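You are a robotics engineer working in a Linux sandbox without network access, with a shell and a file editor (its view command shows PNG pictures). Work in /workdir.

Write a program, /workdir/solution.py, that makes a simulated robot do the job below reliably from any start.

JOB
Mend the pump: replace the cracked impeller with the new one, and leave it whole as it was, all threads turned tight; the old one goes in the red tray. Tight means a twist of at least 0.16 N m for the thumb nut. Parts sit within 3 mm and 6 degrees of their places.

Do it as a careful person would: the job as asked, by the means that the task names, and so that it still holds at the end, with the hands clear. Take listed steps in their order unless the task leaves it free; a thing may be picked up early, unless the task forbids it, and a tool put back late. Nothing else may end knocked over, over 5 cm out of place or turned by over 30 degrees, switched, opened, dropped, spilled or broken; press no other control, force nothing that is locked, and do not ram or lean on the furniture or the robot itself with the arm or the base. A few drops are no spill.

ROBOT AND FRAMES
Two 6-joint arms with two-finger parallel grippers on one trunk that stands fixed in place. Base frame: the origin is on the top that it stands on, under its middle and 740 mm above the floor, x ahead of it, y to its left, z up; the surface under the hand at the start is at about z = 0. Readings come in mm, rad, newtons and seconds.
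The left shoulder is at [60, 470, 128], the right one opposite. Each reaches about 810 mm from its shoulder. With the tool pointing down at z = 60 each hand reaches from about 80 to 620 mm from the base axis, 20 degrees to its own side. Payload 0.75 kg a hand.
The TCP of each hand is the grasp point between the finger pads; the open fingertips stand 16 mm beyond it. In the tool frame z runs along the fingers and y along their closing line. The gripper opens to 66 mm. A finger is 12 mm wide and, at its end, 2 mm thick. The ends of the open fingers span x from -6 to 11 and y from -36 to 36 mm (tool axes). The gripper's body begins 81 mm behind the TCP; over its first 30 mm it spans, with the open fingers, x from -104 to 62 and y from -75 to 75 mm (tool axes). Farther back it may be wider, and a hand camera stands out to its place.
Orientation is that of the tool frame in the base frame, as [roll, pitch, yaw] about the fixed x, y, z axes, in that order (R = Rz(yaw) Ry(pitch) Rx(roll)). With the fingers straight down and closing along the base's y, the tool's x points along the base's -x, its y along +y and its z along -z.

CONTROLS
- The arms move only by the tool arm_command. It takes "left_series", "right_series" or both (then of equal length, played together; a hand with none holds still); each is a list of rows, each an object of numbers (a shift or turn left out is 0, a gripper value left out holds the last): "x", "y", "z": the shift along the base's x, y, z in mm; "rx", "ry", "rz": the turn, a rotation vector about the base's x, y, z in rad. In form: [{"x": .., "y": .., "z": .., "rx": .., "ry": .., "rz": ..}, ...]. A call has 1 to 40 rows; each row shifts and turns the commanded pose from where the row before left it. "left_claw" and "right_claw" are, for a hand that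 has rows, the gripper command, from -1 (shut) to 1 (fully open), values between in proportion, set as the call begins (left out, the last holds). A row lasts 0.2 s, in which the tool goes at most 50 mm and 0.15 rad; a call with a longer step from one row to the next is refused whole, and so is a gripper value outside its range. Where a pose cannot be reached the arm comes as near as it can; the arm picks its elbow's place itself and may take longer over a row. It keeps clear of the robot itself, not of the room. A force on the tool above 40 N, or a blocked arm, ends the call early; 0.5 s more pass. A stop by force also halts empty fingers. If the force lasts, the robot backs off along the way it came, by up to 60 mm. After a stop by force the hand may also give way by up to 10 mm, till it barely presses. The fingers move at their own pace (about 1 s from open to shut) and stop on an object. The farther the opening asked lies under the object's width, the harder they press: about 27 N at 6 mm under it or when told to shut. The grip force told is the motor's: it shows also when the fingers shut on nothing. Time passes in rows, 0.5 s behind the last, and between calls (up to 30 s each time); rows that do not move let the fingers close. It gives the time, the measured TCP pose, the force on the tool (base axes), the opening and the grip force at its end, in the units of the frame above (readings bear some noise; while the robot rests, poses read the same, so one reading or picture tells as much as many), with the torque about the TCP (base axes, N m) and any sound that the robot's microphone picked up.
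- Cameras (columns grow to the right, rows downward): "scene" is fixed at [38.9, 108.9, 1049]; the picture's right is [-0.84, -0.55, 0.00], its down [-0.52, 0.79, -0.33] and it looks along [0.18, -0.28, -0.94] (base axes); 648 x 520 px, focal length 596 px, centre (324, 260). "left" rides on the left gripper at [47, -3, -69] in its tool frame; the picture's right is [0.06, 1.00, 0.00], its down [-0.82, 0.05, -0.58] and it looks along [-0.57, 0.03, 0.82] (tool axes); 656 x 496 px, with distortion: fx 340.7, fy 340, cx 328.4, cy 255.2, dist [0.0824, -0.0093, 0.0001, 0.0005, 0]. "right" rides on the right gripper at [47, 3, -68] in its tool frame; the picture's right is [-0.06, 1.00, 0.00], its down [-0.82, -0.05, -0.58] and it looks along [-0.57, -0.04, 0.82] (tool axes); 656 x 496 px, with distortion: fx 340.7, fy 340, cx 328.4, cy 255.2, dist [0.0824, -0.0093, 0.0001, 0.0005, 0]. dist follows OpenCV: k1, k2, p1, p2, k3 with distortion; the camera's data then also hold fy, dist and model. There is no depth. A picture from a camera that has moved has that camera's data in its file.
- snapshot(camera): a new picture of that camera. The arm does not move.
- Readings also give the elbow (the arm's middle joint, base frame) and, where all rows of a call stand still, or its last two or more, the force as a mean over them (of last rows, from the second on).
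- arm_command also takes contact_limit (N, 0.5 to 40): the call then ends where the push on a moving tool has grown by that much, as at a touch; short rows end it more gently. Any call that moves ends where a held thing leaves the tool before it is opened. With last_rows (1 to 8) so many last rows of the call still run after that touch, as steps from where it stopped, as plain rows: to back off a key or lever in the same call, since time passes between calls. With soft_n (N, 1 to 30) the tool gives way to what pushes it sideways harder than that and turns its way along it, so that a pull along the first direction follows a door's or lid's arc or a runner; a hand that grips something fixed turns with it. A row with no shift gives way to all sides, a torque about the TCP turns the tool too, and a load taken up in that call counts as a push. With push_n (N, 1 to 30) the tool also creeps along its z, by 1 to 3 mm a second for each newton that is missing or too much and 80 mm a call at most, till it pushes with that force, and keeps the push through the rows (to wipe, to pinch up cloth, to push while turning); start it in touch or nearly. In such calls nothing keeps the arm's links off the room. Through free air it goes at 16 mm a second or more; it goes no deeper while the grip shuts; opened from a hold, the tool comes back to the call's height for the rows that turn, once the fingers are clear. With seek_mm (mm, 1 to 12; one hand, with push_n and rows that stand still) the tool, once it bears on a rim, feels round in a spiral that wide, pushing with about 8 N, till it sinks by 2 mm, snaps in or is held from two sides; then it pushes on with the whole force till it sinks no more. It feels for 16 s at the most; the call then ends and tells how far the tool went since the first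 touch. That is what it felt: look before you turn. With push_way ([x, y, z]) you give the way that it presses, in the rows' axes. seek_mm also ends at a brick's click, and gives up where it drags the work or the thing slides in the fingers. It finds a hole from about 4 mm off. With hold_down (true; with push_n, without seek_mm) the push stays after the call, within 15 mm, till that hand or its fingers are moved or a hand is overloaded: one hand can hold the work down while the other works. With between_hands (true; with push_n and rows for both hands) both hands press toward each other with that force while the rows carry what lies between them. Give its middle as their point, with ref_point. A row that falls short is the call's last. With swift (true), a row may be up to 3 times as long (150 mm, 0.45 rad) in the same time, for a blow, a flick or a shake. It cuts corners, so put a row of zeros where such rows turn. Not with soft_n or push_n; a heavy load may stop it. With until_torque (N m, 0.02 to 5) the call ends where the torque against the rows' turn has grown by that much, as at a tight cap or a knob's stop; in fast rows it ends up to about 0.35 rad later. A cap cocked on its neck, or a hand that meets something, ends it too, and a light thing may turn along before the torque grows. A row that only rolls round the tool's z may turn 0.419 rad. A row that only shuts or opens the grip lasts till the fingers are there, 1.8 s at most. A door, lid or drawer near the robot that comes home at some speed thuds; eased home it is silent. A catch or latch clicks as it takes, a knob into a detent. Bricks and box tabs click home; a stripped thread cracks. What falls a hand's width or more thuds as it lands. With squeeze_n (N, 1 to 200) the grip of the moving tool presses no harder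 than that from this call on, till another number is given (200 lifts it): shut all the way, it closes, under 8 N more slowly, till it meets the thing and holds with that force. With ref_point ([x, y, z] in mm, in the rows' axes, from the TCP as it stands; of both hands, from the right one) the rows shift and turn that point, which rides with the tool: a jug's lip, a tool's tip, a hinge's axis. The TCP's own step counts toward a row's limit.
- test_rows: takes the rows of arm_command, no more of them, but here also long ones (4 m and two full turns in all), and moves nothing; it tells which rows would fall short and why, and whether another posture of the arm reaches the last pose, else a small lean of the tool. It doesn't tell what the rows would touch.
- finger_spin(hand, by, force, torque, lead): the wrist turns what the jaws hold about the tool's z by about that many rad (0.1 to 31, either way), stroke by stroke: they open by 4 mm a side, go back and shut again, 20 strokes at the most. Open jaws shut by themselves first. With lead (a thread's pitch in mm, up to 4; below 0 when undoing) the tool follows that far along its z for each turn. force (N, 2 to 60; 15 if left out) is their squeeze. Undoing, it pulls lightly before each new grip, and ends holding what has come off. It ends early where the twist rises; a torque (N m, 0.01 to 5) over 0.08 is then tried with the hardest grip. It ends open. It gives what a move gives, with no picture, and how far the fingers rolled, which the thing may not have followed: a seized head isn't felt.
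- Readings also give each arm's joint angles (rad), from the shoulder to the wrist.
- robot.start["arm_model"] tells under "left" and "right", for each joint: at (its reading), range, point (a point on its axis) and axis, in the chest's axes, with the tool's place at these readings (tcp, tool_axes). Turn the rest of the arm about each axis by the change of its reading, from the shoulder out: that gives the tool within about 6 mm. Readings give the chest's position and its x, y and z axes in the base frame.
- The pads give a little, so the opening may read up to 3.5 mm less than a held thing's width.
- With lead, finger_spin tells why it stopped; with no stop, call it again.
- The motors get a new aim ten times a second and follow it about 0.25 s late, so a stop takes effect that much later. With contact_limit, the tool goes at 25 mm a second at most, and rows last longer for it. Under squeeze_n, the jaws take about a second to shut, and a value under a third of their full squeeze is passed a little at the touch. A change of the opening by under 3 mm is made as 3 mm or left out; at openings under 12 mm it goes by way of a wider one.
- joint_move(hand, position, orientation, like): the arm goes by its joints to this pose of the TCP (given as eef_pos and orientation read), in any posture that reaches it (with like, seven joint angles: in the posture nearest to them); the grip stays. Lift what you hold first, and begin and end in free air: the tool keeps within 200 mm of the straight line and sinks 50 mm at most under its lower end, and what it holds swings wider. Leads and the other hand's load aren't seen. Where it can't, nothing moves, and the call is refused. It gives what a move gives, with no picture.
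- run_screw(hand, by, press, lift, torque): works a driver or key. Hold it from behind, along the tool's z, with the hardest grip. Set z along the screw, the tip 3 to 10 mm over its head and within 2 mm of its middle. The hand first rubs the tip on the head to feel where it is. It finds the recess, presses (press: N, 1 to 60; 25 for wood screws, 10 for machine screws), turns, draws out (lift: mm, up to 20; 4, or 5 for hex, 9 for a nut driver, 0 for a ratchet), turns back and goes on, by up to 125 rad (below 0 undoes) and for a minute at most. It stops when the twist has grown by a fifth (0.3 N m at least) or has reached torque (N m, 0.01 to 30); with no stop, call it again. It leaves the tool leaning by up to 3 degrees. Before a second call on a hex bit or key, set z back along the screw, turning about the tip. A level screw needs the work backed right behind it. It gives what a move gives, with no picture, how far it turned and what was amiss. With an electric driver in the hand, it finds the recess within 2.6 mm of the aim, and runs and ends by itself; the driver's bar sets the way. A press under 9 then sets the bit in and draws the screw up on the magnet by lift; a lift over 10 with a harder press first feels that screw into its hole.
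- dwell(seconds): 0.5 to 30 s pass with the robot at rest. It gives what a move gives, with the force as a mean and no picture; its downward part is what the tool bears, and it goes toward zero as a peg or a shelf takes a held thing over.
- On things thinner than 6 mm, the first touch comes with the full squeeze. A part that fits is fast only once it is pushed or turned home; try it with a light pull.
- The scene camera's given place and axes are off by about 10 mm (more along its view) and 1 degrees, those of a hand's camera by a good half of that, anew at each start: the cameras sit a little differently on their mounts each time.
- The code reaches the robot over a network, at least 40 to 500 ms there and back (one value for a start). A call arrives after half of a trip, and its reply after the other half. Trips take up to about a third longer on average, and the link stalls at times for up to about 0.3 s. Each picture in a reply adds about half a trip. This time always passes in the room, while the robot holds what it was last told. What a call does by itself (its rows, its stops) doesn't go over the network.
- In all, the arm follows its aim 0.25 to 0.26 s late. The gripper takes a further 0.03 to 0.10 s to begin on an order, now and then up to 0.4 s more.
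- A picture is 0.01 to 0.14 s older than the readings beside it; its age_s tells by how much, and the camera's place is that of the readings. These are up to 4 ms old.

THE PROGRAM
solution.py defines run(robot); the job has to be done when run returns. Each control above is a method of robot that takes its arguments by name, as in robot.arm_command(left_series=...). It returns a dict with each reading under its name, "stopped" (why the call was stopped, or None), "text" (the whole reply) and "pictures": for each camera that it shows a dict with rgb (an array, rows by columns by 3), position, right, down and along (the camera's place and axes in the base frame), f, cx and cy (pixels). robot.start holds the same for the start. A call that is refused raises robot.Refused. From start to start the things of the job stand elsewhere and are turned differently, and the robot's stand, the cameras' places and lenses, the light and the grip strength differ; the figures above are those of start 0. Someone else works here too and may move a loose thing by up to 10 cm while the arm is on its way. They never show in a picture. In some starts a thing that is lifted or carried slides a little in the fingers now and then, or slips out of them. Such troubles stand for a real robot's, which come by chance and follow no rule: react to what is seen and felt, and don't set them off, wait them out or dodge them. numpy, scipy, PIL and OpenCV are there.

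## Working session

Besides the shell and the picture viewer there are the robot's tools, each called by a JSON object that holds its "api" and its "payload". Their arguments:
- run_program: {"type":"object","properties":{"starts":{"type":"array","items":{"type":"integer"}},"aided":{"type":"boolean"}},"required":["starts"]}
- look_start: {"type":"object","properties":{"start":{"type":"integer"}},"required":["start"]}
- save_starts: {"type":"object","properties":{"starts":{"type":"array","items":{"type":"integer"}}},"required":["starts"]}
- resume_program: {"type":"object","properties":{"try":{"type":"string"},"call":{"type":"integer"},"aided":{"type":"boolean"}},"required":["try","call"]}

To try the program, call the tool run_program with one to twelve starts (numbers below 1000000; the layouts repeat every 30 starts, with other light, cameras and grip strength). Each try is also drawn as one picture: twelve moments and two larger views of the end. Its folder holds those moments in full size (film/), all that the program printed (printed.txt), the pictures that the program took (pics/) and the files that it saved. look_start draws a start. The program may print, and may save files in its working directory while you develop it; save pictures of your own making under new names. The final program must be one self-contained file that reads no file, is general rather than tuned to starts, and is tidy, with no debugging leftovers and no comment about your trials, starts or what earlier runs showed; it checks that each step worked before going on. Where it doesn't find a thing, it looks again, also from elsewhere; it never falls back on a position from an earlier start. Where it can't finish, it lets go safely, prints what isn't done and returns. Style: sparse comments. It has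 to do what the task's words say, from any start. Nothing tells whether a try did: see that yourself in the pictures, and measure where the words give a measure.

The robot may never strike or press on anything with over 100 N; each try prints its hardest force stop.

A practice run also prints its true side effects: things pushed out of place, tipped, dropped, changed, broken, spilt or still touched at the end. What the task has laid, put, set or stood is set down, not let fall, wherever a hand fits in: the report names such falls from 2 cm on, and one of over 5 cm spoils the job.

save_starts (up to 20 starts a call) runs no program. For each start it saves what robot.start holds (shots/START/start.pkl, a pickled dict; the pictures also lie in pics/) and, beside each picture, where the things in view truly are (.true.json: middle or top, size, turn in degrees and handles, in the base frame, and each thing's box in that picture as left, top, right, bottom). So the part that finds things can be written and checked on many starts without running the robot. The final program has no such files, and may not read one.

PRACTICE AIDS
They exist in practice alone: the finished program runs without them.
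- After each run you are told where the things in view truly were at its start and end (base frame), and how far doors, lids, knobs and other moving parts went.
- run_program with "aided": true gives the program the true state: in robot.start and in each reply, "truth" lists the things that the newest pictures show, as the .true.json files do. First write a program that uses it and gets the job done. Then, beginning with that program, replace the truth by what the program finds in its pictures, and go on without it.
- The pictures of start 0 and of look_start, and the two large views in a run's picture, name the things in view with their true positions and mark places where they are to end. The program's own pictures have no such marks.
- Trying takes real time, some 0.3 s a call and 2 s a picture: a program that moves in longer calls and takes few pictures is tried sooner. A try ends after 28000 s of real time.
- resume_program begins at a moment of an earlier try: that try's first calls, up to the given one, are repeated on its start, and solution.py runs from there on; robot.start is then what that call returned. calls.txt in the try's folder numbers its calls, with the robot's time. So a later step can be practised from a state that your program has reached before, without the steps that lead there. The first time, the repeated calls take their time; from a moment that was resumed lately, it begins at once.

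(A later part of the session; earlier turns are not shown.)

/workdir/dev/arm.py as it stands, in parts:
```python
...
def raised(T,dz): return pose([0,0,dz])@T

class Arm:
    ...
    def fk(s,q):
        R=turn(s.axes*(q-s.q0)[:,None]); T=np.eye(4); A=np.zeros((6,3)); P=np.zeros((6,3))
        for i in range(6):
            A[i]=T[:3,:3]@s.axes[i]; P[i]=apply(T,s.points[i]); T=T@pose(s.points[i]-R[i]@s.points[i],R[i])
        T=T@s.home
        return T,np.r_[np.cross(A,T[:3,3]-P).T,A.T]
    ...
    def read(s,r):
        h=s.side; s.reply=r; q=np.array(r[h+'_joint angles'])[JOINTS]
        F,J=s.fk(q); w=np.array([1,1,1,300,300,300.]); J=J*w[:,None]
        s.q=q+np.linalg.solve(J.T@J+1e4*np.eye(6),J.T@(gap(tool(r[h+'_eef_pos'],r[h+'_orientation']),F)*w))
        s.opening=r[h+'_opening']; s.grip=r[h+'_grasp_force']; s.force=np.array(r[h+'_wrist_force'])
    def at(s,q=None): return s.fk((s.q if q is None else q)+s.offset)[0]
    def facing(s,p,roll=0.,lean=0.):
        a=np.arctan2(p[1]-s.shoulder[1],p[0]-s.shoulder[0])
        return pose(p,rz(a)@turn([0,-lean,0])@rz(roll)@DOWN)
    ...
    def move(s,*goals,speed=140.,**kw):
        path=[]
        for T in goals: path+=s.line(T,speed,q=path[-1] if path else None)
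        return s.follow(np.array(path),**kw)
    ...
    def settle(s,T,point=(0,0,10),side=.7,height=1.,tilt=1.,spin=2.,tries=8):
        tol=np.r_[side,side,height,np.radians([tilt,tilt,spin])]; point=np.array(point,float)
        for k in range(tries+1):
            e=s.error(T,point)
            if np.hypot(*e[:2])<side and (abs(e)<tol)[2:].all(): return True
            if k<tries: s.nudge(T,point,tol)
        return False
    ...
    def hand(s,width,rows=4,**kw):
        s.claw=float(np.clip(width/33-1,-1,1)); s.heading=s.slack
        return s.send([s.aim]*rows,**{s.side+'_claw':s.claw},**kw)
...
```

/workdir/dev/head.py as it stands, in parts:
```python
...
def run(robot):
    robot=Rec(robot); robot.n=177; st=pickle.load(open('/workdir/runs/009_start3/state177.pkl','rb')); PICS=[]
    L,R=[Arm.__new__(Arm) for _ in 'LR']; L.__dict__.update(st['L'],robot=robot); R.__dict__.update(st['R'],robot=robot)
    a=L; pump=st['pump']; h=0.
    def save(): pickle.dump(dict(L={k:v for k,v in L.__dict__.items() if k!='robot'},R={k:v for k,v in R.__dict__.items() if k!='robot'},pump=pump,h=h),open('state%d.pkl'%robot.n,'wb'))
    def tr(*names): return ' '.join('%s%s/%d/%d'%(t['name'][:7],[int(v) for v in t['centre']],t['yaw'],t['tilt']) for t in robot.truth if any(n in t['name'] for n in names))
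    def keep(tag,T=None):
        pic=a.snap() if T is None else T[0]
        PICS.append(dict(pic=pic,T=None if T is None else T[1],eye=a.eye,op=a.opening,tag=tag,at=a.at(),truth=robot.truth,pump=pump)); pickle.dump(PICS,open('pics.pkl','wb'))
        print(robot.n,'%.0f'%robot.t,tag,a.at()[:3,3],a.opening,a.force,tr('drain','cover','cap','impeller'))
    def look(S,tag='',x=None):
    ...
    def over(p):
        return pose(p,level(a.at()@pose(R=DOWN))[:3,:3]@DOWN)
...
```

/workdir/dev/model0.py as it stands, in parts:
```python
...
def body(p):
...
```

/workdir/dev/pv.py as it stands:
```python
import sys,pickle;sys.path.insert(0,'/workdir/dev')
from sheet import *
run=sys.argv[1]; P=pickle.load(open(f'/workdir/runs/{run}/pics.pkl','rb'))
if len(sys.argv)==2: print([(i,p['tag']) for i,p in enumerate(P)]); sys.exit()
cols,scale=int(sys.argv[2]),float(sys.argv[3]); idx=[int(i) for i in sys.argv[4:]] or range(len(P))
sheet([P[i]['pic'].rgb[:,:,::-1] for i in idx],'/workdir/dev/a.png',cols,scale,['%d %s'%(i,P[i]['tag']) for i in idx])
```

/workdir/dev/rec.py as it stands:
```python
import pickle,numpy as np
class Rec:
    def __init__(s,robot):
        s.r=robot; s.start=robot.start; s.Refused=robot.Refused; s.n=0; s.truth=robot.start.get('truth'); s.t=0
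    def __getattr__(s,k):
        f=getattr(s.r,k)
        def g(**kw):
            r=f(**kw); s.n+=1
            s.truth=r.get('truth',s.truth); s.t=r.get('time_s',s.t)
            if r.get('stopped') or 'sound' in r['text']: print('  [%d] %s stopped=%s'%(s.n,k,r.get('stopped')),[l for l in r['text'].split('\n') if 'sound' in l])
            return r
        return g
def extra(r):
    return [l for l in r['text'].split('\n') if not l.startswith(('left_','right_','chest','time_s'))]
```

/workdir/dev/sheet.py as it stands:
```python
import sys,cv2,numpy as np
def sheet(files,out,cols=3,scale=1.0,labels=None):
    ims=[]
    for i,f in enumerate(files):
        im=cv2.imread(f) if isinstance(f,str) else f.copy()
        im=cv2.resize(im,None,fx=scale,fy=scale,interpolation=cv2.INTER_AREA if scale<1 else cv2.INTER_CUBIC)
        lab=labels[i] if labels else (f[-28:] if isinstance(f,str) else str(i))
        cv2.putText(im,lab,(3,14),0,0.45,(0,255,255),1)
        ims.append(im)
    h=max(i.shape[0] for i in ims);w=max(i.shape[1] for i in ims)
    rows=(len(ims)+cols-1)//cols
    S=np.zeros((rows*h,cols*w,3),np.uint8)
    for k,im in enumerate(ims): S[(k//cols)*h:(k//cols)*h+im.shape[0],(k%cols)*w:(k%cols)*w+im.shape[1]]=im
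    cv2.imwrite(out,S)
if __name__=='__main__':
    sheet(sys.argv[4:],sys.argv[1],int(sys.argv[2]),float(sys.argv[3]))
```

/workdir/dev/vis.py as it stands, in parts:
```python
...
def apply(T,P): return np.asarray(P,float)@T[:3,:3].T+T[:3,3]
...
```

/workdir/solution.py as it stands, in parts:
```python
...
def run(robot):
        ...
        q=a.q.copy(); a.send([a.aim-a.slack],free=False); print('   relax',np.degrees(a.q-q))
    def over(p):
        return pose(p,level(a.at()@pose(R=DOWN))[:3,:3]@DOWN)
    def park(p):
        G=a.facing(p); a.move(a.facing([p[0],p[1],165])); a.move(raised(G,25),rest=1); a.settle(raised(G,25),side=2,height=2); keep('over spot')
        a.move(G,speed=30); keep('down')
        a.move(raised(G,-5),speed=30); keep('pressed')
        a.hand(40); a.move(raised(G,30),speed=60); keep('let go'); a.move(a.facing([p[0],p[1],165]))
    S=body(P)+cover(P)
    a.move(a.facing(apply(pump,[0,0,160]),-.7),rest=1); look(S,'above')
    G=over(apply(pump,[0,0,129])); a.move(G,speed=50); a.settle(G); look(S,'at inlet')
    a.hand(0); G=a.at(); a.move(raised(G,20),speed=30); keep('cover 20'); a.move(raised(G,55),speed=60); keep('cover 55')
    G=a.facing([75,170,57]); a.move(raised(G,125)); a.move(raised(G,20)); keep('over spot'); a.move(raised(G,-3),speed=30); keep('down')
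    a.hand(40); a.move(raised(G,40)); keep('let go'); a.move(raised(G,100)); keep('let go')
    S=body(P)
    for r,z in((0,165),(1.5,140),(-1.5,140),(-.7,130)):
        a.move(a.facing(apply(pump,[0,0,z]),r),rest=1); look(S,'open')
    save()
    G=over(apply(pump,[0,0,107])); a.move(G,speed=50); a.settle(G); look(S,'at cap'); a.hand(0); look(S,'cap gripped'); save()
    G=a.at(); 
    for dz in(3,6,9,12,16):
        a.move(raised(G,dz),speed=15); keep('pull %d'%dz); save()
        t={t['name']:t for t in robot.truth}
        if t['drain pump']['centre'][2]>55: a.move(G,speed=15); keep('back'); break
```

{"api": "resume_program", "payload": {"try": "009_start3", "call": 177, "aided": true}}

```text
start 3: the program ran to its end; ended at 435 s after 57 calls; force stops 0; side effects: pump clip is still touched; picture: runs/010_start3/film.png
truly, at the start (base frame, mm): drain pump middle [207.0, 58.0, 49.0], turned -49.0 degrees; new impeller middle [206.0, 281.0, 20.0], turned -162.0 degrees; pump cover middle [203.0, 55.0, 100.0], turned -49.0 degrees; shaft cap middle [203.0, 55.0, 96.0], turned -49.0 degrees; thumb nut middle [169.0, 94.0, 93.0], turned -49.0 degrees; thumb nut middle [237.0, 15.0, 93.0], turned -49.0 degrees; red tray top [169.0, -221.0, 4.0], turned -51.0 degrees; pump leaflet middle [555.0, -123.0, 133.0], turned -89.0 degrees; small red t-shirt middle [396.0, 254.0, 11.0], its own corners (two of the hem, then the upper outer ends) [[505.0, 281.0, 12.0], [505.0, 207.0, 8.0], [426.0, 188.0, 9.0], [424.0, 319.0, 11.0]], the middle of its top edge [508.0, 259.0, 8.0], 27% lying open; spares tray middle [206.0, 281.0, 7.0], turned -72.0 degrees; red tray middle [169.0, -221.0, 7.0], turned -51.0 degrees
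truly, at the end (base frame, mm): drain pump middle [202.0, 59.0, 49.0], turned -51.0 degrees; pump cover middle [86.0, 164.0, 28.0], turned -27.0 degrees; shaft cap middle [198.0, 56.0, 112.0], turned -50.0 degrees; thumb nut middle [349.0, 93.0, 16.0], turned 50.0 degrees; thumb nut middle [352.0, 44.0, 16.0], turned -159.0 degrees; cracked impeller middle [197.0, 55.0, 73.0], turned -52.0 degrees; red tray top [169.0, -221.0, 4.0], turned -51.0 degrees; red tray middle [169.0, -221.0, 7.0], turned -51.0 degrees; spares tray middle [206.0, 281.0, 7.0], turned -72.0 degrees; small red t-shirt middle [396.0, 254.0, 11.0], its own corners (two of the hem, then the upper outer ends) [[505.0, 281.0, 12.0], [505.0, 207.0, 8.0], [426.0, 188.0, 9.0], [424.0, 319.0, 11.0]], the middle of its top edge [508.0, 259.0, 8.0], 27% lying open; pump leaflet middle [555.0, -123.0, 133.0], turned -89.0 degrees
197 379 over spot [ 74.32 170.4   76.74] 20.9 [ 0.3 -0.1  1.3] drain p[202, 58, 49]/-51/0 pump co[84, 164, 49]/-26/0 shaft c[198, 55, 96]/-51/0 cracked[197, 55, 73]/-51/0
199 382 down [ 75.36 169.5   55.6 ] 20.9 [ 0.   2.8 15.7] drain p[202, 58, 49]/-51/0 pump co[86, 164, 28]/-26/0 shaft c[198, 55, 96]/-51/0
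202 385 let go [ 74.37 168.56  98.44] 39.7 [ 0.8 -0.4 -2.5] drain p[202, 58, 49]/-51/0 pump co[86, 164, 28]/-27/0 shaft c[198, 55, 96]/-51/0
204 388 let go [ 74.37 170.08 157.99] 39.7 [-0.5  0.9 -2.1] drain p[202, 58, 49]/-51/0 pump co[86, 164, 28]/-27/0 shaft c[198, 55, 96]/-51/0
206 391 open 0.72 [186.63  58.29 163.04] 39.7 [-1.7  4.5 -2.1] drain p[202, 58, 49]/-51/0 pump co[86, 164, 28]/-27/0 shaft c[198, 55, 96]/-51/0 cracked[197, 55, 73]/-51/0
208 396 open 0.70 [182.31  56.02 135.89] 39.7 [-0.5 -1.1  0.7] drain p[202, 58, 49]/-51/0 new imp[206, 281, 20]/-162/0 pump co[86, 164, 28]/-27/0 shaft c[198, 55, 96]/-51/0 cracked[197, 55, 73]/-51/0
210 405 open 0.76 [188.82  58.81 138.99] 39.7 [ 0.5 -4.9  1.1] drain p[202, 58, 49]/-51/0 pump co[86, 164, 28]/-27/0 shaft c[198, 55, 96]/-51/0 cracked[197, 55, 73]/-51/0
212 409 open 0.72 [185.97  58.15 128.7 ] 39.7 [0.  0.5 1.2] drain p[202, 58, 49]/-51/0 pump co[86, 164, 28]/-27/0 shaft c[198, 55, 96]/-51/0 cracked[197, 55, 73]/-51/0
222 422 at cap 0.78 [184.98  59.22 107.59] 39.7 [ 0.5 -2.2 -1.3] drain p[202, 58, 49]/-51/0 pump co[86, 164, 28]/-27/0 shaft c[198, 55, 96]/-51/0 cracked[197, 55, 73]/-51/0
224 424 cap gripped 0.78 [186.13  59.66 108.01] 13.6 [ 2.1 -5.1  0.3] drain p[202, 58, 49]/-51/0 pump co[86, 164, 28]/-27/0 shaft c[198, 55, 96]/-50/0 cracked[197, 55, 73]/-51/0
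226 427 pull 3 [186.42  58.88 113.64] 13.6 [-0.5  3.1 -3.2] drain p[202, 59, 49]/-51/0 pump co[86, 164, 28]/-27/0 shaft c[198, 54, 102]/-50/0 cracked[197, 55, 73]/-52/0
228 428 pull 6 [186.09  58.9  114.36] 13.6 [ 0.3 -1.5 -0.8] drain p[202, 59, 49]/-51/0 pump co[86, 164, 28]/-27/0 shaft c[198, 55, 102]/-50/0 cracked[197, 55, 73]/-52/0
230 430 pull 9 [186.36  58.06 119.22] 13.6 [ 1.1 -1.  -2.2] drain p[202, 59, 49]/-51/0 pump co[86, 164, 28]/-27/0 shaft c[198, 53, 107]/-50/1 cracked[197, 55, 73]/-52/0
232 432 pull 12 [185.73  59.92 120.63] 13.6 [-2.1  4.1 -0.9] drain p[202, 59, 49]/-51/0 pump co[86, 164, 28]/-27/0 shaft c[198, 55, 108]/-50/0 cracked[197, 55, 73]/-52/0
234 434 pull 16 [186.6   60.08 124.2 ] 13.6 [ 0.5  0.5 -2.5] drain p[202, 59, 49]/-51/0 pump co[86, 164, 28]/-27/0 shaft c[198, 56, 112]/-50/0 cracked[197, 55, 73]/-52/0
```

```bash
cd /workdir; cut -c1-250 runs/010_start3/printed.txt; python dev/pv.py 010_start3 3 0.8 2 3 6 8 9 10 11 12 13
```

```text
179 354 above 0.78 [184.4   58.84 157.87] 40.3 [ 0.  -0.3  1.4] drain p[202, 58, 49]/-51/0 pump co[197, 55, 100]/-52/0 shaft c[198, 55, 96]/-51/0
189 366 at inlet 0.81 [184.8   59.31 128.46] 40.3 [-0.7  2.4  0.1] drain p[202, 58, 49]/-51/0 pump co[197, 55, 100]/-52/0 shaft c[198, 55, 96]/-51/0
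192 371 cover 20 [185.07  57.69 150.37] 20.9 [ 0.7 -0.3 -1.2] drain p[202, 58, 49]/-51/0 pump co[196, 53, 124]/-51/0 shaft c[198, 55, 96]/-51/0
194 374 cover 55 [186.17  59.19 184.42] 20.9 [ 0.5  0.3 -2.4] drain p[202, 58, 49]/-51/0 pump co[198, 56, 157]/-52/1 shaft c[198, 55, 96]/-51/0 cracked[197, 55, 73]/-51/0
197 379 over spot [ 74.32 170.4   76.74] 20.9 [ 0.3 -0.1  1.3] drain p[202, 58, 49]/-51/0 pump co[84, 164, 49]/-26/0 shaft c[198, 55, 96]/-51/0 cracked[197, 55, 73]/-51/0
199 382 down [ 75.36 169.5   55.6 ] 20.9 [ 0.   2.8 15.7] drain p[202, 58, 49]/-51/0 pump co[86, 164, 28]/-26/0 shaft c[198, 55, 96]/-51/0
202 385 let go [ 74.37 168.56  98.44] 39.7 [ 0.8 -0.4 -2.5] drain p[202, 58, 49]/-51/0 pump co[86, 164, 28]/-27/0 shaft c[198, 55, 96]/-51/0
204 388 let go [ 74.37 170.08 157.99] 39.7 [-0.5  0.9 -2.1] drain p[202, 58, 49]/-51/0 pump co[86, 164, 28]/-27/0 shaft c[198, 55, 96]/-51/0
206 391 open 0.72 [186.63  58.29 163.04] 39.7 [-1.7  4.5 -2.1] drain p[202, 58, 49]/-51/0 pump co[86, 164, 28]/-27/0 shaft c[198, 55, 96]/-51/0 cracked[197, 55, 73]/-51/0
208 396 open 0.70 [182.31  56.02 135.89] 39.7 [-0.5 -1.1  0.7] drain p[202, 58, 49]/-51/0 new imp[206, 281, 20]/-162/0 pump co[86, 164, 28]/-27/0 shaft c[198, 55, 96]/-51/0 cracked[197, 55, 73]/-51/0
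210 405 open 0.76 [188.82  58.81 138.99] 39.7 [ 0.5 -4.9  1.1] drain p[202, 58, 49]/-51/0 pump co[86, 164, 28]/-27/0 shaft c[198, 55, 96]/-51/0 cracked[197, 55, 73]/-51/0
212 409 open 0.72 [185.97  58.15 128.7 ] 39.7 [0.  0.5 1.2] drain p[202, 58, 49]/-51/0 pump co[86, 164, 28]/-27/0 shaft c[198, 55, 96]/-51/0 cracked[197, 55, 73]/-51/0
222 422 at cap 0.78 [184.98  59.22 107.59] 39.7 [ 0.5 -2.2 -1.3] drain p[202, 58, 49]/-51/0 pump co[86, 164, 28]/-27/0 shaft c[198, 55, 96]/-51/0 cracked[197, 55, 73]/-51/0
224 424 cap gripped 0.78 [186.13  59.66 108.01] 13.6 [ 2.1 -5.1  0.3] drain p[202, 58, 49]/-51/0 pump co[86, 164, 28]/-27/0 shaft c[198, 55, 96]/-50/0 cracked[197, 55, 73]/-51/0
226 427 pull 3 [186.42  58.88 113.64] 13.6 [-0.5  3.1 -3.2] drain p[202, 59, 49]/-51/0 pump co[86, 164, 28]/-27/0 shaft c[198, 54, 102]/-50/0 cracked[197, 55, 73]/-52/0
228 428 pull 6 [186.09  58.9  114.36] 13.6 [ 0.3 -1.5 -0.8] drain p[202, 59, 49]/-51/0 pump co[86, 164, 28]/-27/0 shaft c[198, 55, 102]/-50/0 cracked[197, 55, 73]/-52/0
230 430 pull 9 [186.36  58.06 119.22] 13.6 [ 1.1 -1.  -2.2] drain p[202, 59, 49]/-51/0 pump co[86, 164, 28]/-27/0 shaft c[198, 53, 107]/-50/1 cracked[197, 55, 73]/-52/0
232 432 pull 12 [185.73  59.92 120.63] 13.6 [-2.1  4.1 -0.9] drain p[202, 59, 49]/-51/0 pump co[86, 164, 28]/-27/0 shaft c[198, 55, 108]/-50/0 cracked[197, 55, 73]/-52/0
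234 434 pull 16 [186.6   60.08 124.2 ] 13.6 [ 0.5  0.5 -2.5] drain p[202, 59, 49]/-51/0 pump co[86, 164, 28]/-27/0 shaft c[198, 56, 112]/-50/0 cracked[197, 55, 73]/-52/0
```

View /workdir/dev/a.png

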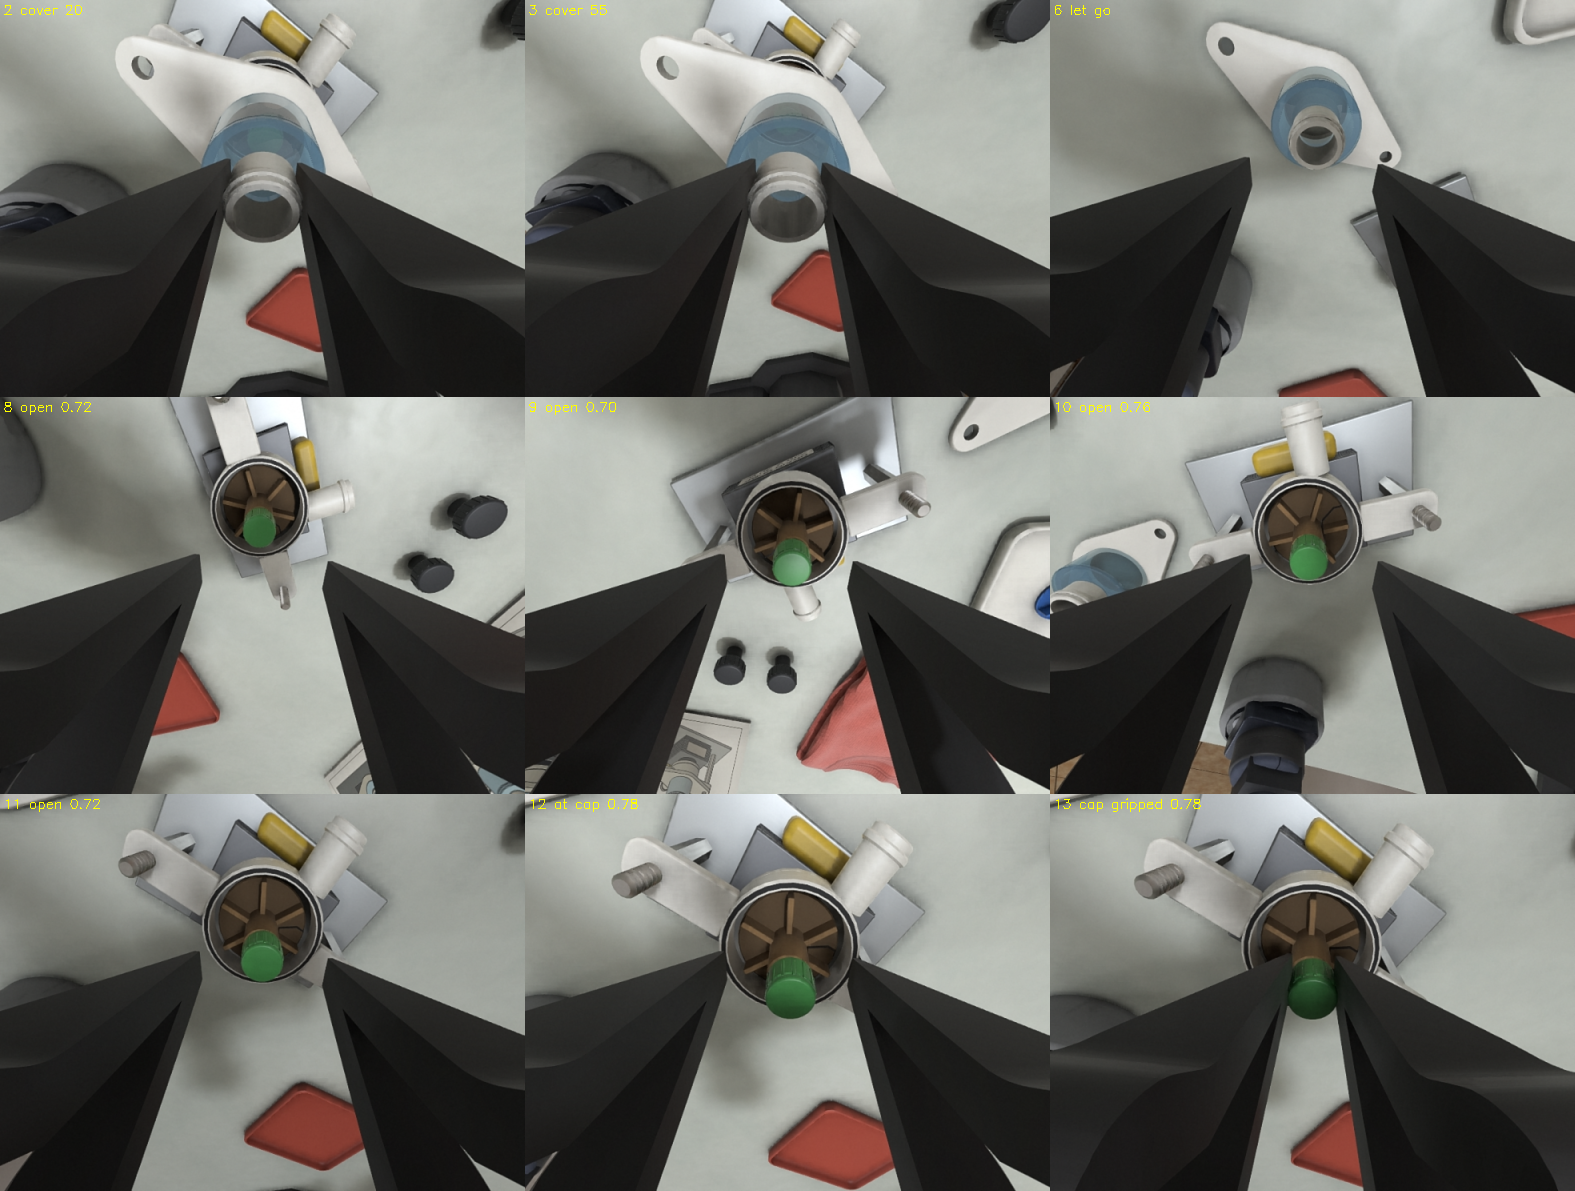

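```bash
cd /workdir && python - <<'E'
head=open('dev/head.py').read().replace("robot.n=177","robot.n=234").replace("009_start3/state177","010_start3/state234")
open('solution.py','w').write(head+'''    S=body(P)
    a.move(raised(a.at(),25),speed=60); look(S,'cap up')
    G=a.facing([335,-5,18.5]); a.move(raised(G,140)); a.move(raised(G,20)); keep('over spot'); a.move(raised(G,-3),speed=30); keep('down')
    a.hand(34); a.move(raised(G,20)); keep('let go'); a.move(raised(G,140))
    for r,z in((1.5,140),(-.7,120)):
        a.move(a.facing(apply(pump,[0,0,z]),r),rest=1); look(S,'no cap')
    G=over(apply(pump,[0,0,93])); a.move(G,speed=50); a.settle(G,side=1); look(S,'at hub'); a.hand(0); look(S,'hub gripped'); save()
    G=a.at(); a.move(raised(G,22),speed=30); look(S,'up 22'); a.move(raised(G,48),speed=50); look(S,'up 48'); save()
    G=a.facing([300,150,36]); a.move(raised(G,120)); a.move(raised(G,20)); keep('over spot'); a.move(raised(G,-3),speed=30); keep('down')
    a.hand(34); a.move(raised(G,20)); keep('let go'); a.move(raised(G,120))
    for r,z in((1.5,125),(0,125),(-1.5,125),(-.7,105)):
        a.move(a.facing(apply(pump,[0,0,z]),r),rest=1); look(S,'bare')
    a.move(a.facing(apply(pump,[0,0,160]),0))
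    a.move(a.facing([195,281,150],0)); keep('new'); a.move(a.facing([195,281,70],0)); keep('new'); a.move(a.facing([195,281,50],1.)); keep('new'); save()
''')
E
```

```text
(no output)
```

{"api": "resume_program", "payload": {"try": "010_start3", "call": 234, "aided": true}}

```text
start 3: the program ran to its end; ended at 524 s after 48 calls; force stops 0; side effects: none; picture: runs/011_start3/film.png
truly, at the start (base frame, mm): drain pump middle [207.0, 58.0, 49.0], turned -49.0 degrees; new impeller middle [206.0, 281.0, 20.0], turned -162.0 degrees; pump cover middle [203.0, 55.0, 100.0], turned -49.0 degrees; shaft cap middle [203.0, 55.0, 96.0], turned -49.0 degrees; thumb nut middle [169.0, 94.0, 93.0], turned -49.0 degrees; thumb nut middle [237.0, 15.0, 93.0], turned -49.0 degrees; red tray top [169.0, -221.0, 4.0], turned -51.0 degrees; pump leaflet middle [555.0, -123.0, 133.0], turned -89.0 degrees; small red t-shirt middle [396.0, 254.0, 11.0], its own corners (two of the hem, then the upper outer ends) [[505.0, 281.0, 12.0], [505.0, 207.0, 8.0], [426.0, 188.0, 9.0], [424.0, 319.0, 11.0]], the middle of its top edge [508.0, 259.0, 8.0], 27% lying open; spares tray middle [206.0, 281.0, 7.0], turned -72.0 degrees; red tray middle [169.0, -221.0, 7.0], turned -51.0 degrees
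truly, at the end (base frame, mm): drain pump middle [202.0, 59.0, 49.0], turned -51.0 degrees; new impeller middle [206.0, 281.0, 20.0], turned -162.0 degrees; pump cover middle [86.0, 164.0, 28.0], turned -27.0 degrees; shaft cap middle [348.0, -4.0, 7.0], turned 3.0 degrees; thumb nut middle [349.0, 93.0, 16.0], turned 50.0 degrees; thumb nut middle [352.0, 44.0, 16.0], turned -159.0 degrees; cracked impeller middle [314.0, 146.0, 16.0], turned 14.0 degrees; red tray top [169.0, -221.0, 4.0], turned -51.0 degrees; spares tray middle [206.0, 281.0, 7.0], turned -72.0 degrees; small red t-shirt middle [396.0, 254.0, 11.0], its own corners (two of the hem, then the upper outer ends) [[505.0, 281.0, 12.0], [505.0, 206.0, 8.0], [426.0, 188.0, 9.0], [424.0, 319.0, 11.0]], the middle of its top edge [508.0, 259.0, 8.0], 27% lying open; red tray middle [169.0, -221.0, 7.0], turned -51.0 degrees; pump leaflet middle [555.0, -123.0, 133.0], turned -89.0 degrees
3/0
247 456 no cap 0.76 [183.44  58.5  138.76] 34.5 [ 1.3 -4.9  1.3] drain p[202, 59, 49]/-51/0 new imp[206, 281, 20]/-162/0 pump co[86, 164, 28]/-27/0 cracked[197, 55, 73]/-52/0
249 464 no cap 0.75 [185.13  60.18 117.15] 34.5 [ 0.9 -1.8  1.3] drain p[202, 59, 49]/-51/0 pump co[86, 164, 28]/-27/0 shaft c[348, -4, 7]/3/0 cracked[197, 55, 73]/-52/0
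252 467 at hub 0.75 [184.25  59.17  93.51] 34.5 [-0.3  0.1  1.1] drain p[202, 59, 49]/-51/0 pump co[86, 164, 28]/-27/0 cracked[197, 55, 73]/-52/0
254 470 hub gripped 0.79 [184.99  59.44  92.46] 12.8 [-1.2  2.5  3.2] drain p[202, 59, 49]/-51/0 pump co[86, 164, 28]/-27/0 cracked[197, 55, 73]/-46/0
256 473 up 22 0.75 [185.22  59.52 115.97] 12.8 [ 0.1  0.4 -2.1] drain p[202, 59, 49]/-51/0 pump co[86, 164, 28]/-27/0 shaft c[348, -4, 7]/3/0 cracked[197, 55, 96]/-46/0
258 475 up 48 0.76 [185.29  58.98 140.77] 12.8 [ 0.   0.3 -1.6] drain p[202, 59, 49]/-51/0 pump co[86, 164, 28]/-27/0 shaft c[348, -4, 7]/3/0 cracked[197, 55, 121]/-46/0
261 482 over spot [303.05 151.63  56.48] 12.8 [ 0.7 -0.2  1.8] drain p[202, 59, 49]/-51/0 pump co[86, 164, 28]/-27/0 cracked[317, 149, 37]/15/1
263 484 down [299.67 148.06  35.  ] 12.8 [1.1 1.5 7. ] drain p[202, 59, 49]/-51/0 pump co[86, 164, 28]/-27/0 cracked[314, 146, 16]/14/0
266 488 let go [299.97 149.78  56.14] 33.9 [-1.1  0.4 -2.1] drain p[202, 59, 49]/-51/0 pump co[86, 164, 28]/-27/0 cracked[314, 146, 16]/14/0
269 495 bare 0.81 [188.37  57.88 124.77] 33.9 [-0.6  3.1  0. ] drain p[202, 59, 49]/-51/0 new imp[206, 281, 20]/-162/0 pump co[86, 164, 28]/-27/0 cracked[314, 146, 16]/14/0
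271 500 bare 0.74 [184.7   56.12 124.46] 33.9 [-1.1  3.7 -1.3] drain p[202, 59, 49]/-51/0 pump co[86, 164, 28]/-27/0 cracked[314, 146, 16]/14/0
273 506 bare 0.72 [182.8   57.71 124.83] 33.9 [ 1.  -0.9 -2. ] drain p[202, 59, 49]/-51/0 pump co[86, 164, 28]/-27/0
275 510 bare 0.78 [185.15  58.07 103.39] 33.9 [ 0.  -0.9  1.2] drain p[202, 59, 49]/-51/0 pump co[86, 164, 28]/-27/0 shaft c[348, -4, 7]/3/0
278 517 new [194.37 282.25 153.13] 33.9 [ 1.  -2.9  0.7] drain p[202, 59, 49]/-51/0 new imp[206, 281, 20]/-162/0 pump co[86, 164, 28]/-27/0 shaft c[348, -4, 7]/3/0 cracked[314, 146, 16]/14/0
280 519 new [193.97 280.65  69.58] 33.9 [-0.3 -0.2  2.8] drain p[202, 59, 49]/-51/0 new imp[206, 281, 20]/-162/0 pump co[86, 164, 28]/-27/0 shaft c[348, -4, 7]/3/0 cracked[314, 146, 16]/14/0
282 523 new [194.62 281.77  48.56] 33.9 [0.7 0.6 1.8] drain p[202, 59, 49]/-51/0 new imp[206, 281, 20]/-162/0 pump co[86, 164, 28]/-27/0
```

```bash
cd /workdir; python dev/pv.py 011_start3; python dev/pv.py 011_start3 3 0.8 0 3 4 7 8 9 12 13 16 17 18 19
```

```text
[(0, 'cap up 0.76'), (1, 'over spot'), (2, 'down'), (3, 'let go'), (4, 'no cap 0.76'), (5, 'no cap 0.75'), (6, 'at hub 0.75'), (7, 'hub gripped 0.79'), (8, 'up 22 0.75'), (9, 'up 48 0.76'), (10, 'over spot'), (11, 'down'), (12, 'let go'), (13, 'bare 0.81'), (14, 'bare 0.74'), (15, 'bare 0.72'), (16, 'bare 0.78'), (17, 'new'), (18, 'new'), (19, 'new')]
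```

View /workdir/dev/a.png

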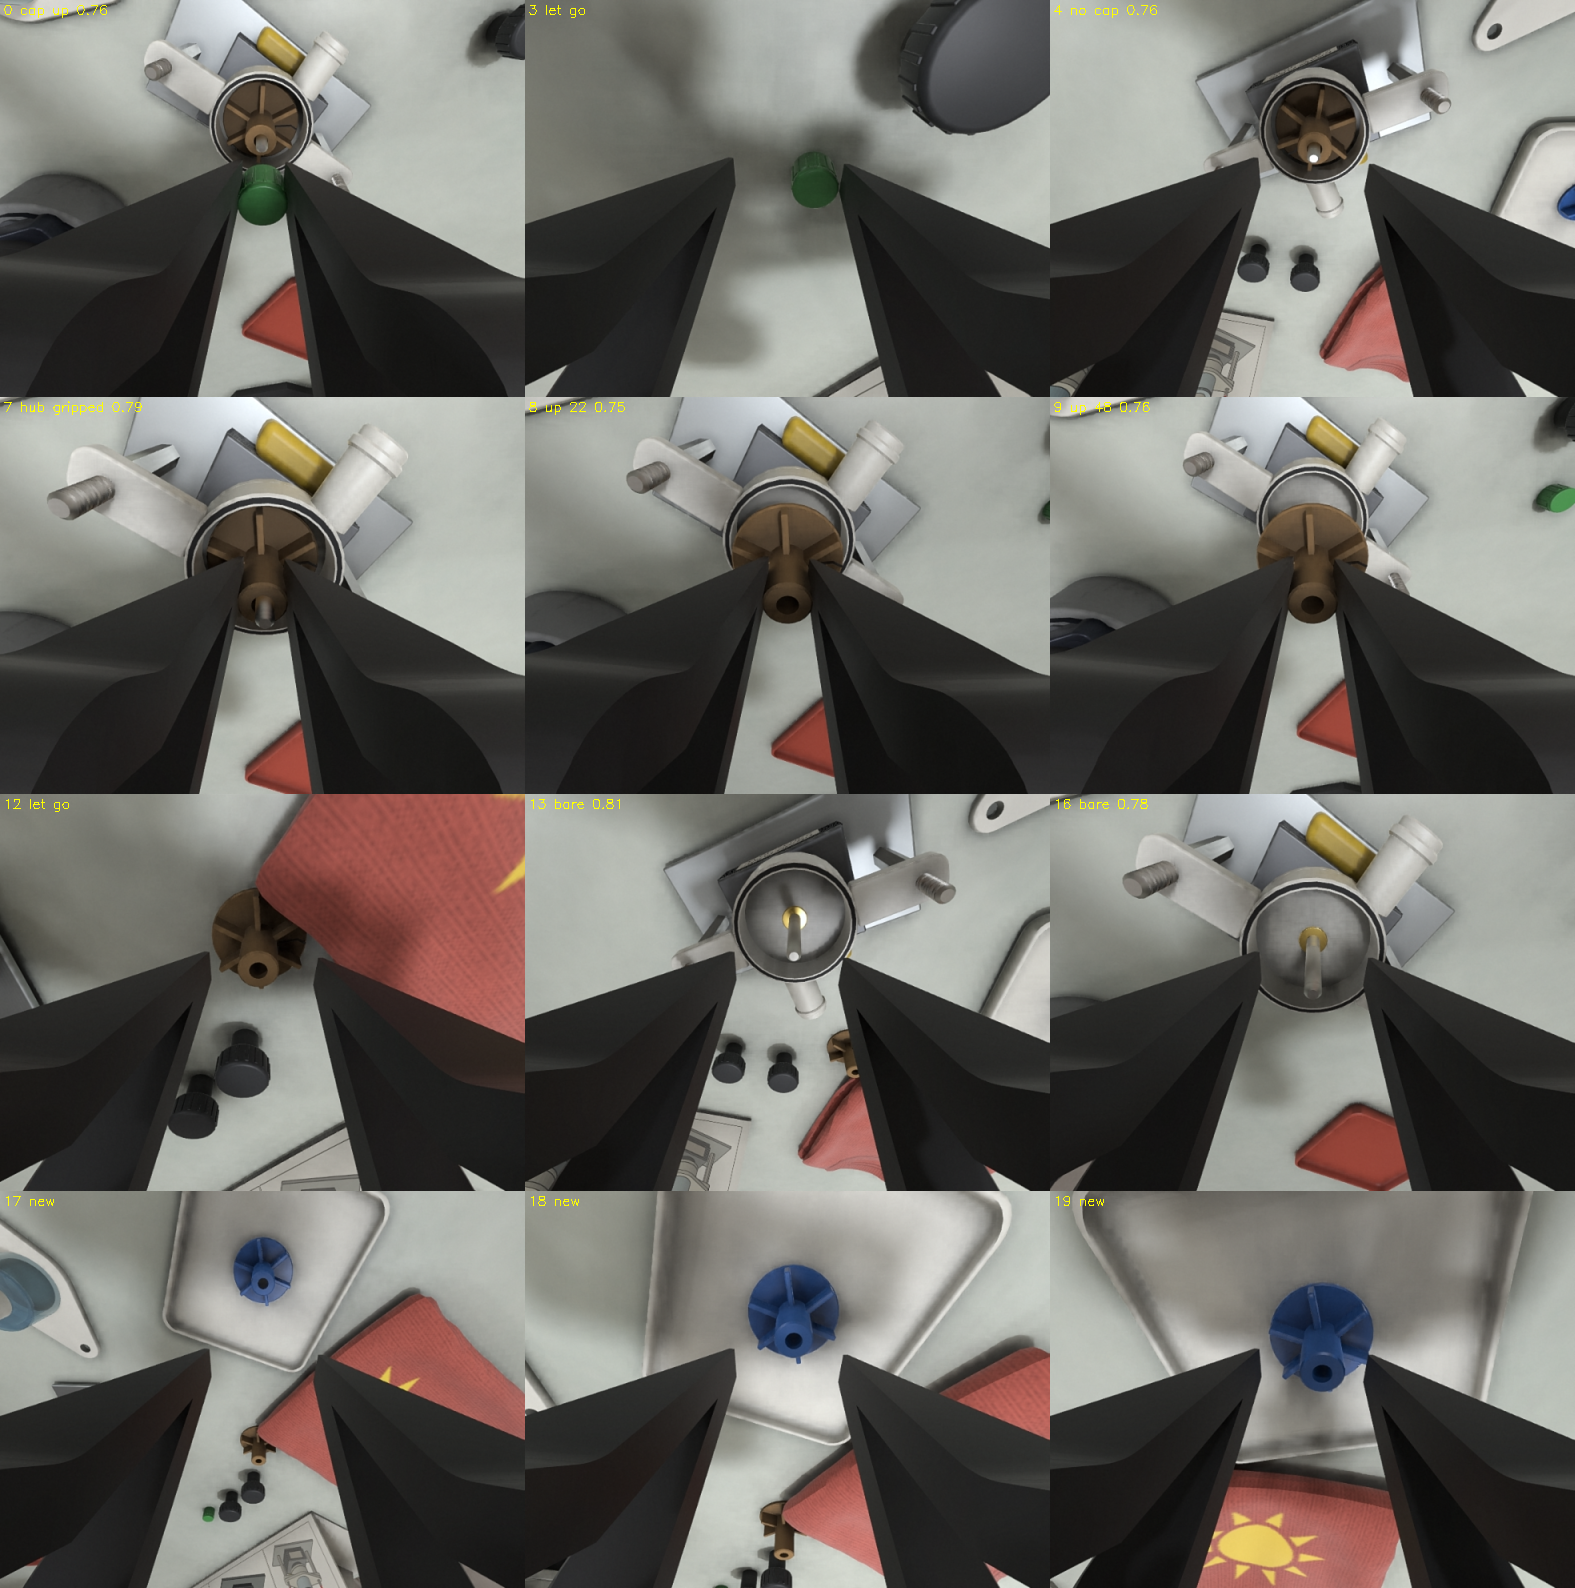

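```bash
cd /workdir && cat dev/ba.py; cat > dev/zoom.py <<'E'
import sys,pickle;sys.path.insert(0,'/workdir/dev')
from sheet import *
ims=[]
for s in sys.argv[3:]:
    run,i,x,y,w,g=s.split(','); x,y,w=int(x),int(y),int(w)
    P=pickle.load(open(f'/workdir/runs/{run}_start3/pics.pkl','rb'))
    im=P[int(i)]['pic'].rgb[y:y+w,x:x+w,::-1]
    im=(255*(im/255.)**(1/float(g))).astype(np.uint8)
    ims.append(cv2.resize(im,(int(sys.argv[2]),)*2,interpolation=cv2.INTER_CUBIC))
sheet(ims,'/workdir/dev/a.png',int(sys.argv[1]),1.0,sys.argv[3:])
E
python dev/zoom.py 3 520 011,16,70,20,260,1 011,16,230,60,220,1.2 011,19,260,100,160,1.8 010,13,260,160,140,1.8 009,1,250,130,180,2.5 010,2,130,30,260,1
```

```text
from vis import *
def bundle(views,build,par,free,prior,sig=None,iters=3,reach=(4,3),pprior=3.,verbose=True):
    """views: dict(pic,T,T0,blockers,arg,group); poses shared within group"""
    par=dict(par); p0=dict(par)
    for it in range(iters):
        groups=sorted({v['group'] for v in views}); n=len(free); N=n+6*len(groups)
        H=np.zeros((N,N)); g=np.zeros(N); tot=0; cnt=0; seen=set(); stats={}
        for v in views:
            S=build(par,v.get('arg')); pic=v['pic']; T=v['T']
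            o=outline(pic,S,T,v.get('blockers',()),gap=3.)
            rch=reach[min(it,len(reach)-1)]
            off,wt=candidates(*strengths(pic,o,rch)); s=max(rch*.3,.8)
            p=wt*np.exp(-.5*(off/s)**2); t=p.sum(1); w=t/(t+.15); r=(p*off).sum(1)/(t+1e-9); o['w']=w; v['o']=o
            def f(S,T):
                base=np.cumsum([0]+[len(s['V']) for s in S]); V=np.concatenate([s['V'] for s in S])
                A,B=V[base[o['part']]+o['i']],V[base[o['part']]+o['j']]
                return ((pic.project(apply(T,A+(B-A)*o['t'][:,None]))-o['uv'])*o['n']).sum(1)
            J=np.zeros((len(r),N)); k=n+6*groups.index(v['group'])
            for a,key in enumerate(free): J[:,a]=f(build(dict(par,**{key:par[key]+.01}),v.get('arg')),T)/.01
            for a in range(6):
                h=.01 if a<3 else 1e-4; J[:,k+a]=f(S,T@step(h*np.eye(6)[a]))/h
            H+=J.T@(J*w[:,None])/3; g+=J.T@(w*r)/3; tot+=(w*r*r).sum(); cnt+=w.sum()
            for i,s_ in enumerate(S):
                m=o['part']==i; st=stats.setdefault(s_['name'],np.zeros(4)); st+=[m.sum(),w[m].sum(),(w*r)[m].sum(),(w*r*r)[m].sum()]
            if v['group'] not in seen and 'T0' in v:
                seen.add(v['group']); D=inv(v['T0'])@T; e=np.r_[D[:3,3],rotvec(D[:3,:3])]; W=1/np.array(prior)**2
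                H[k:k+6,k:k+6]+=np.diag(W); g[k:k+6]-=W*e
        for a,key in enumerate(free): H[a,a]+=1/pprior**2; g[a]-=(par[key]-p0[key])/pprior**2
        x=np.linalg.solve(H+1e-6*np.eye(N),g)
        for a,key in enumerate(free): par[key]+=x[a]
        for v in views: k=n+6*groups.index(v['group']); v['T']=v['T']@step(x[k:k+6])
    if verbose:
        C=np.sqrt(np.diag(np.linalg.inv(H+1e-6*np.eye(N))))
        print('rms',np.sqrt(tot/cnt),' '.join(f'{k}={par[k]:.2f}({C[a]:.2f})' for a,k in enumerate(free)))
        print(' '.join(f'{k}:{int(s[0])},{s[1]/max(s[0],1):.2f},{s[2]/max(s[1],1):.2f},{np.sqrt(s[3]/max(s[1],1)):.2f}' for k,s in stats.items()))
    return par
```

View /workdir/dev/a.png

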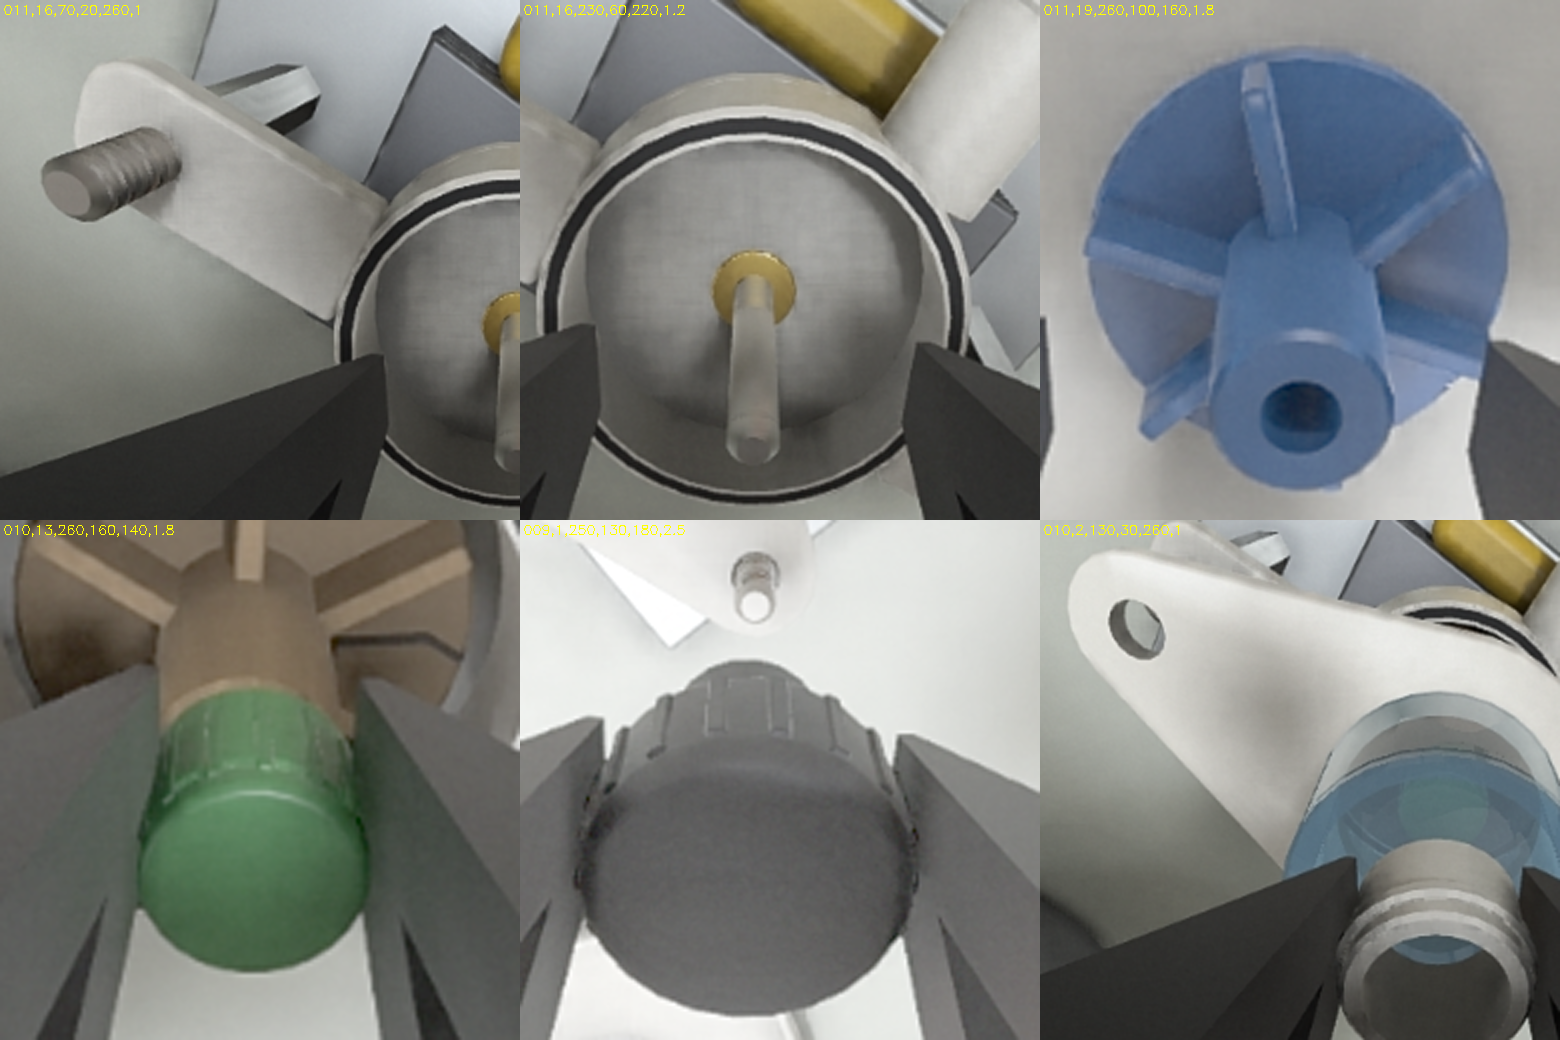

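```bash
cd /workdir && python - <<'E'
head=open('dev/head.py').read().replace("robot.n=177","robot.n=20").replace("009_start3/state177","008_start3/state5")
open('solution.py','w').write(head+'''    def turnby(d,n,**kw):
        z=-a.fk(a.aim)[0][:3,2]*d/n
        r=robot.arm_command(left_series=[dict(rx=z[0],ry=z[1],rz=z[2])]*n,**kw); a.read(r); a.aim[5]+=d
        print(robot.n,'aim %.1f q %.1f lag %.2f'%tuple(np.degrees([a.aim[5],a.q[5],a.aim[5]-a.q[5]])),r['left_torque'],a.force,a.opening,extra(r),end=' ')
    def tell():
        robot.snapshot(camera='scene'); print(tr('drain','nut'))
    turnby(np.radians(-240),12); tell()
    for k in range(24):
        turnby(np.radians(-6),1)
        if k%2: tell()
        else: print()
    for k in range(14):
        turnby(np.radians(4),1)
        if k%2: tell()
        else: print()
''')
E
```

```text
(no output)
```

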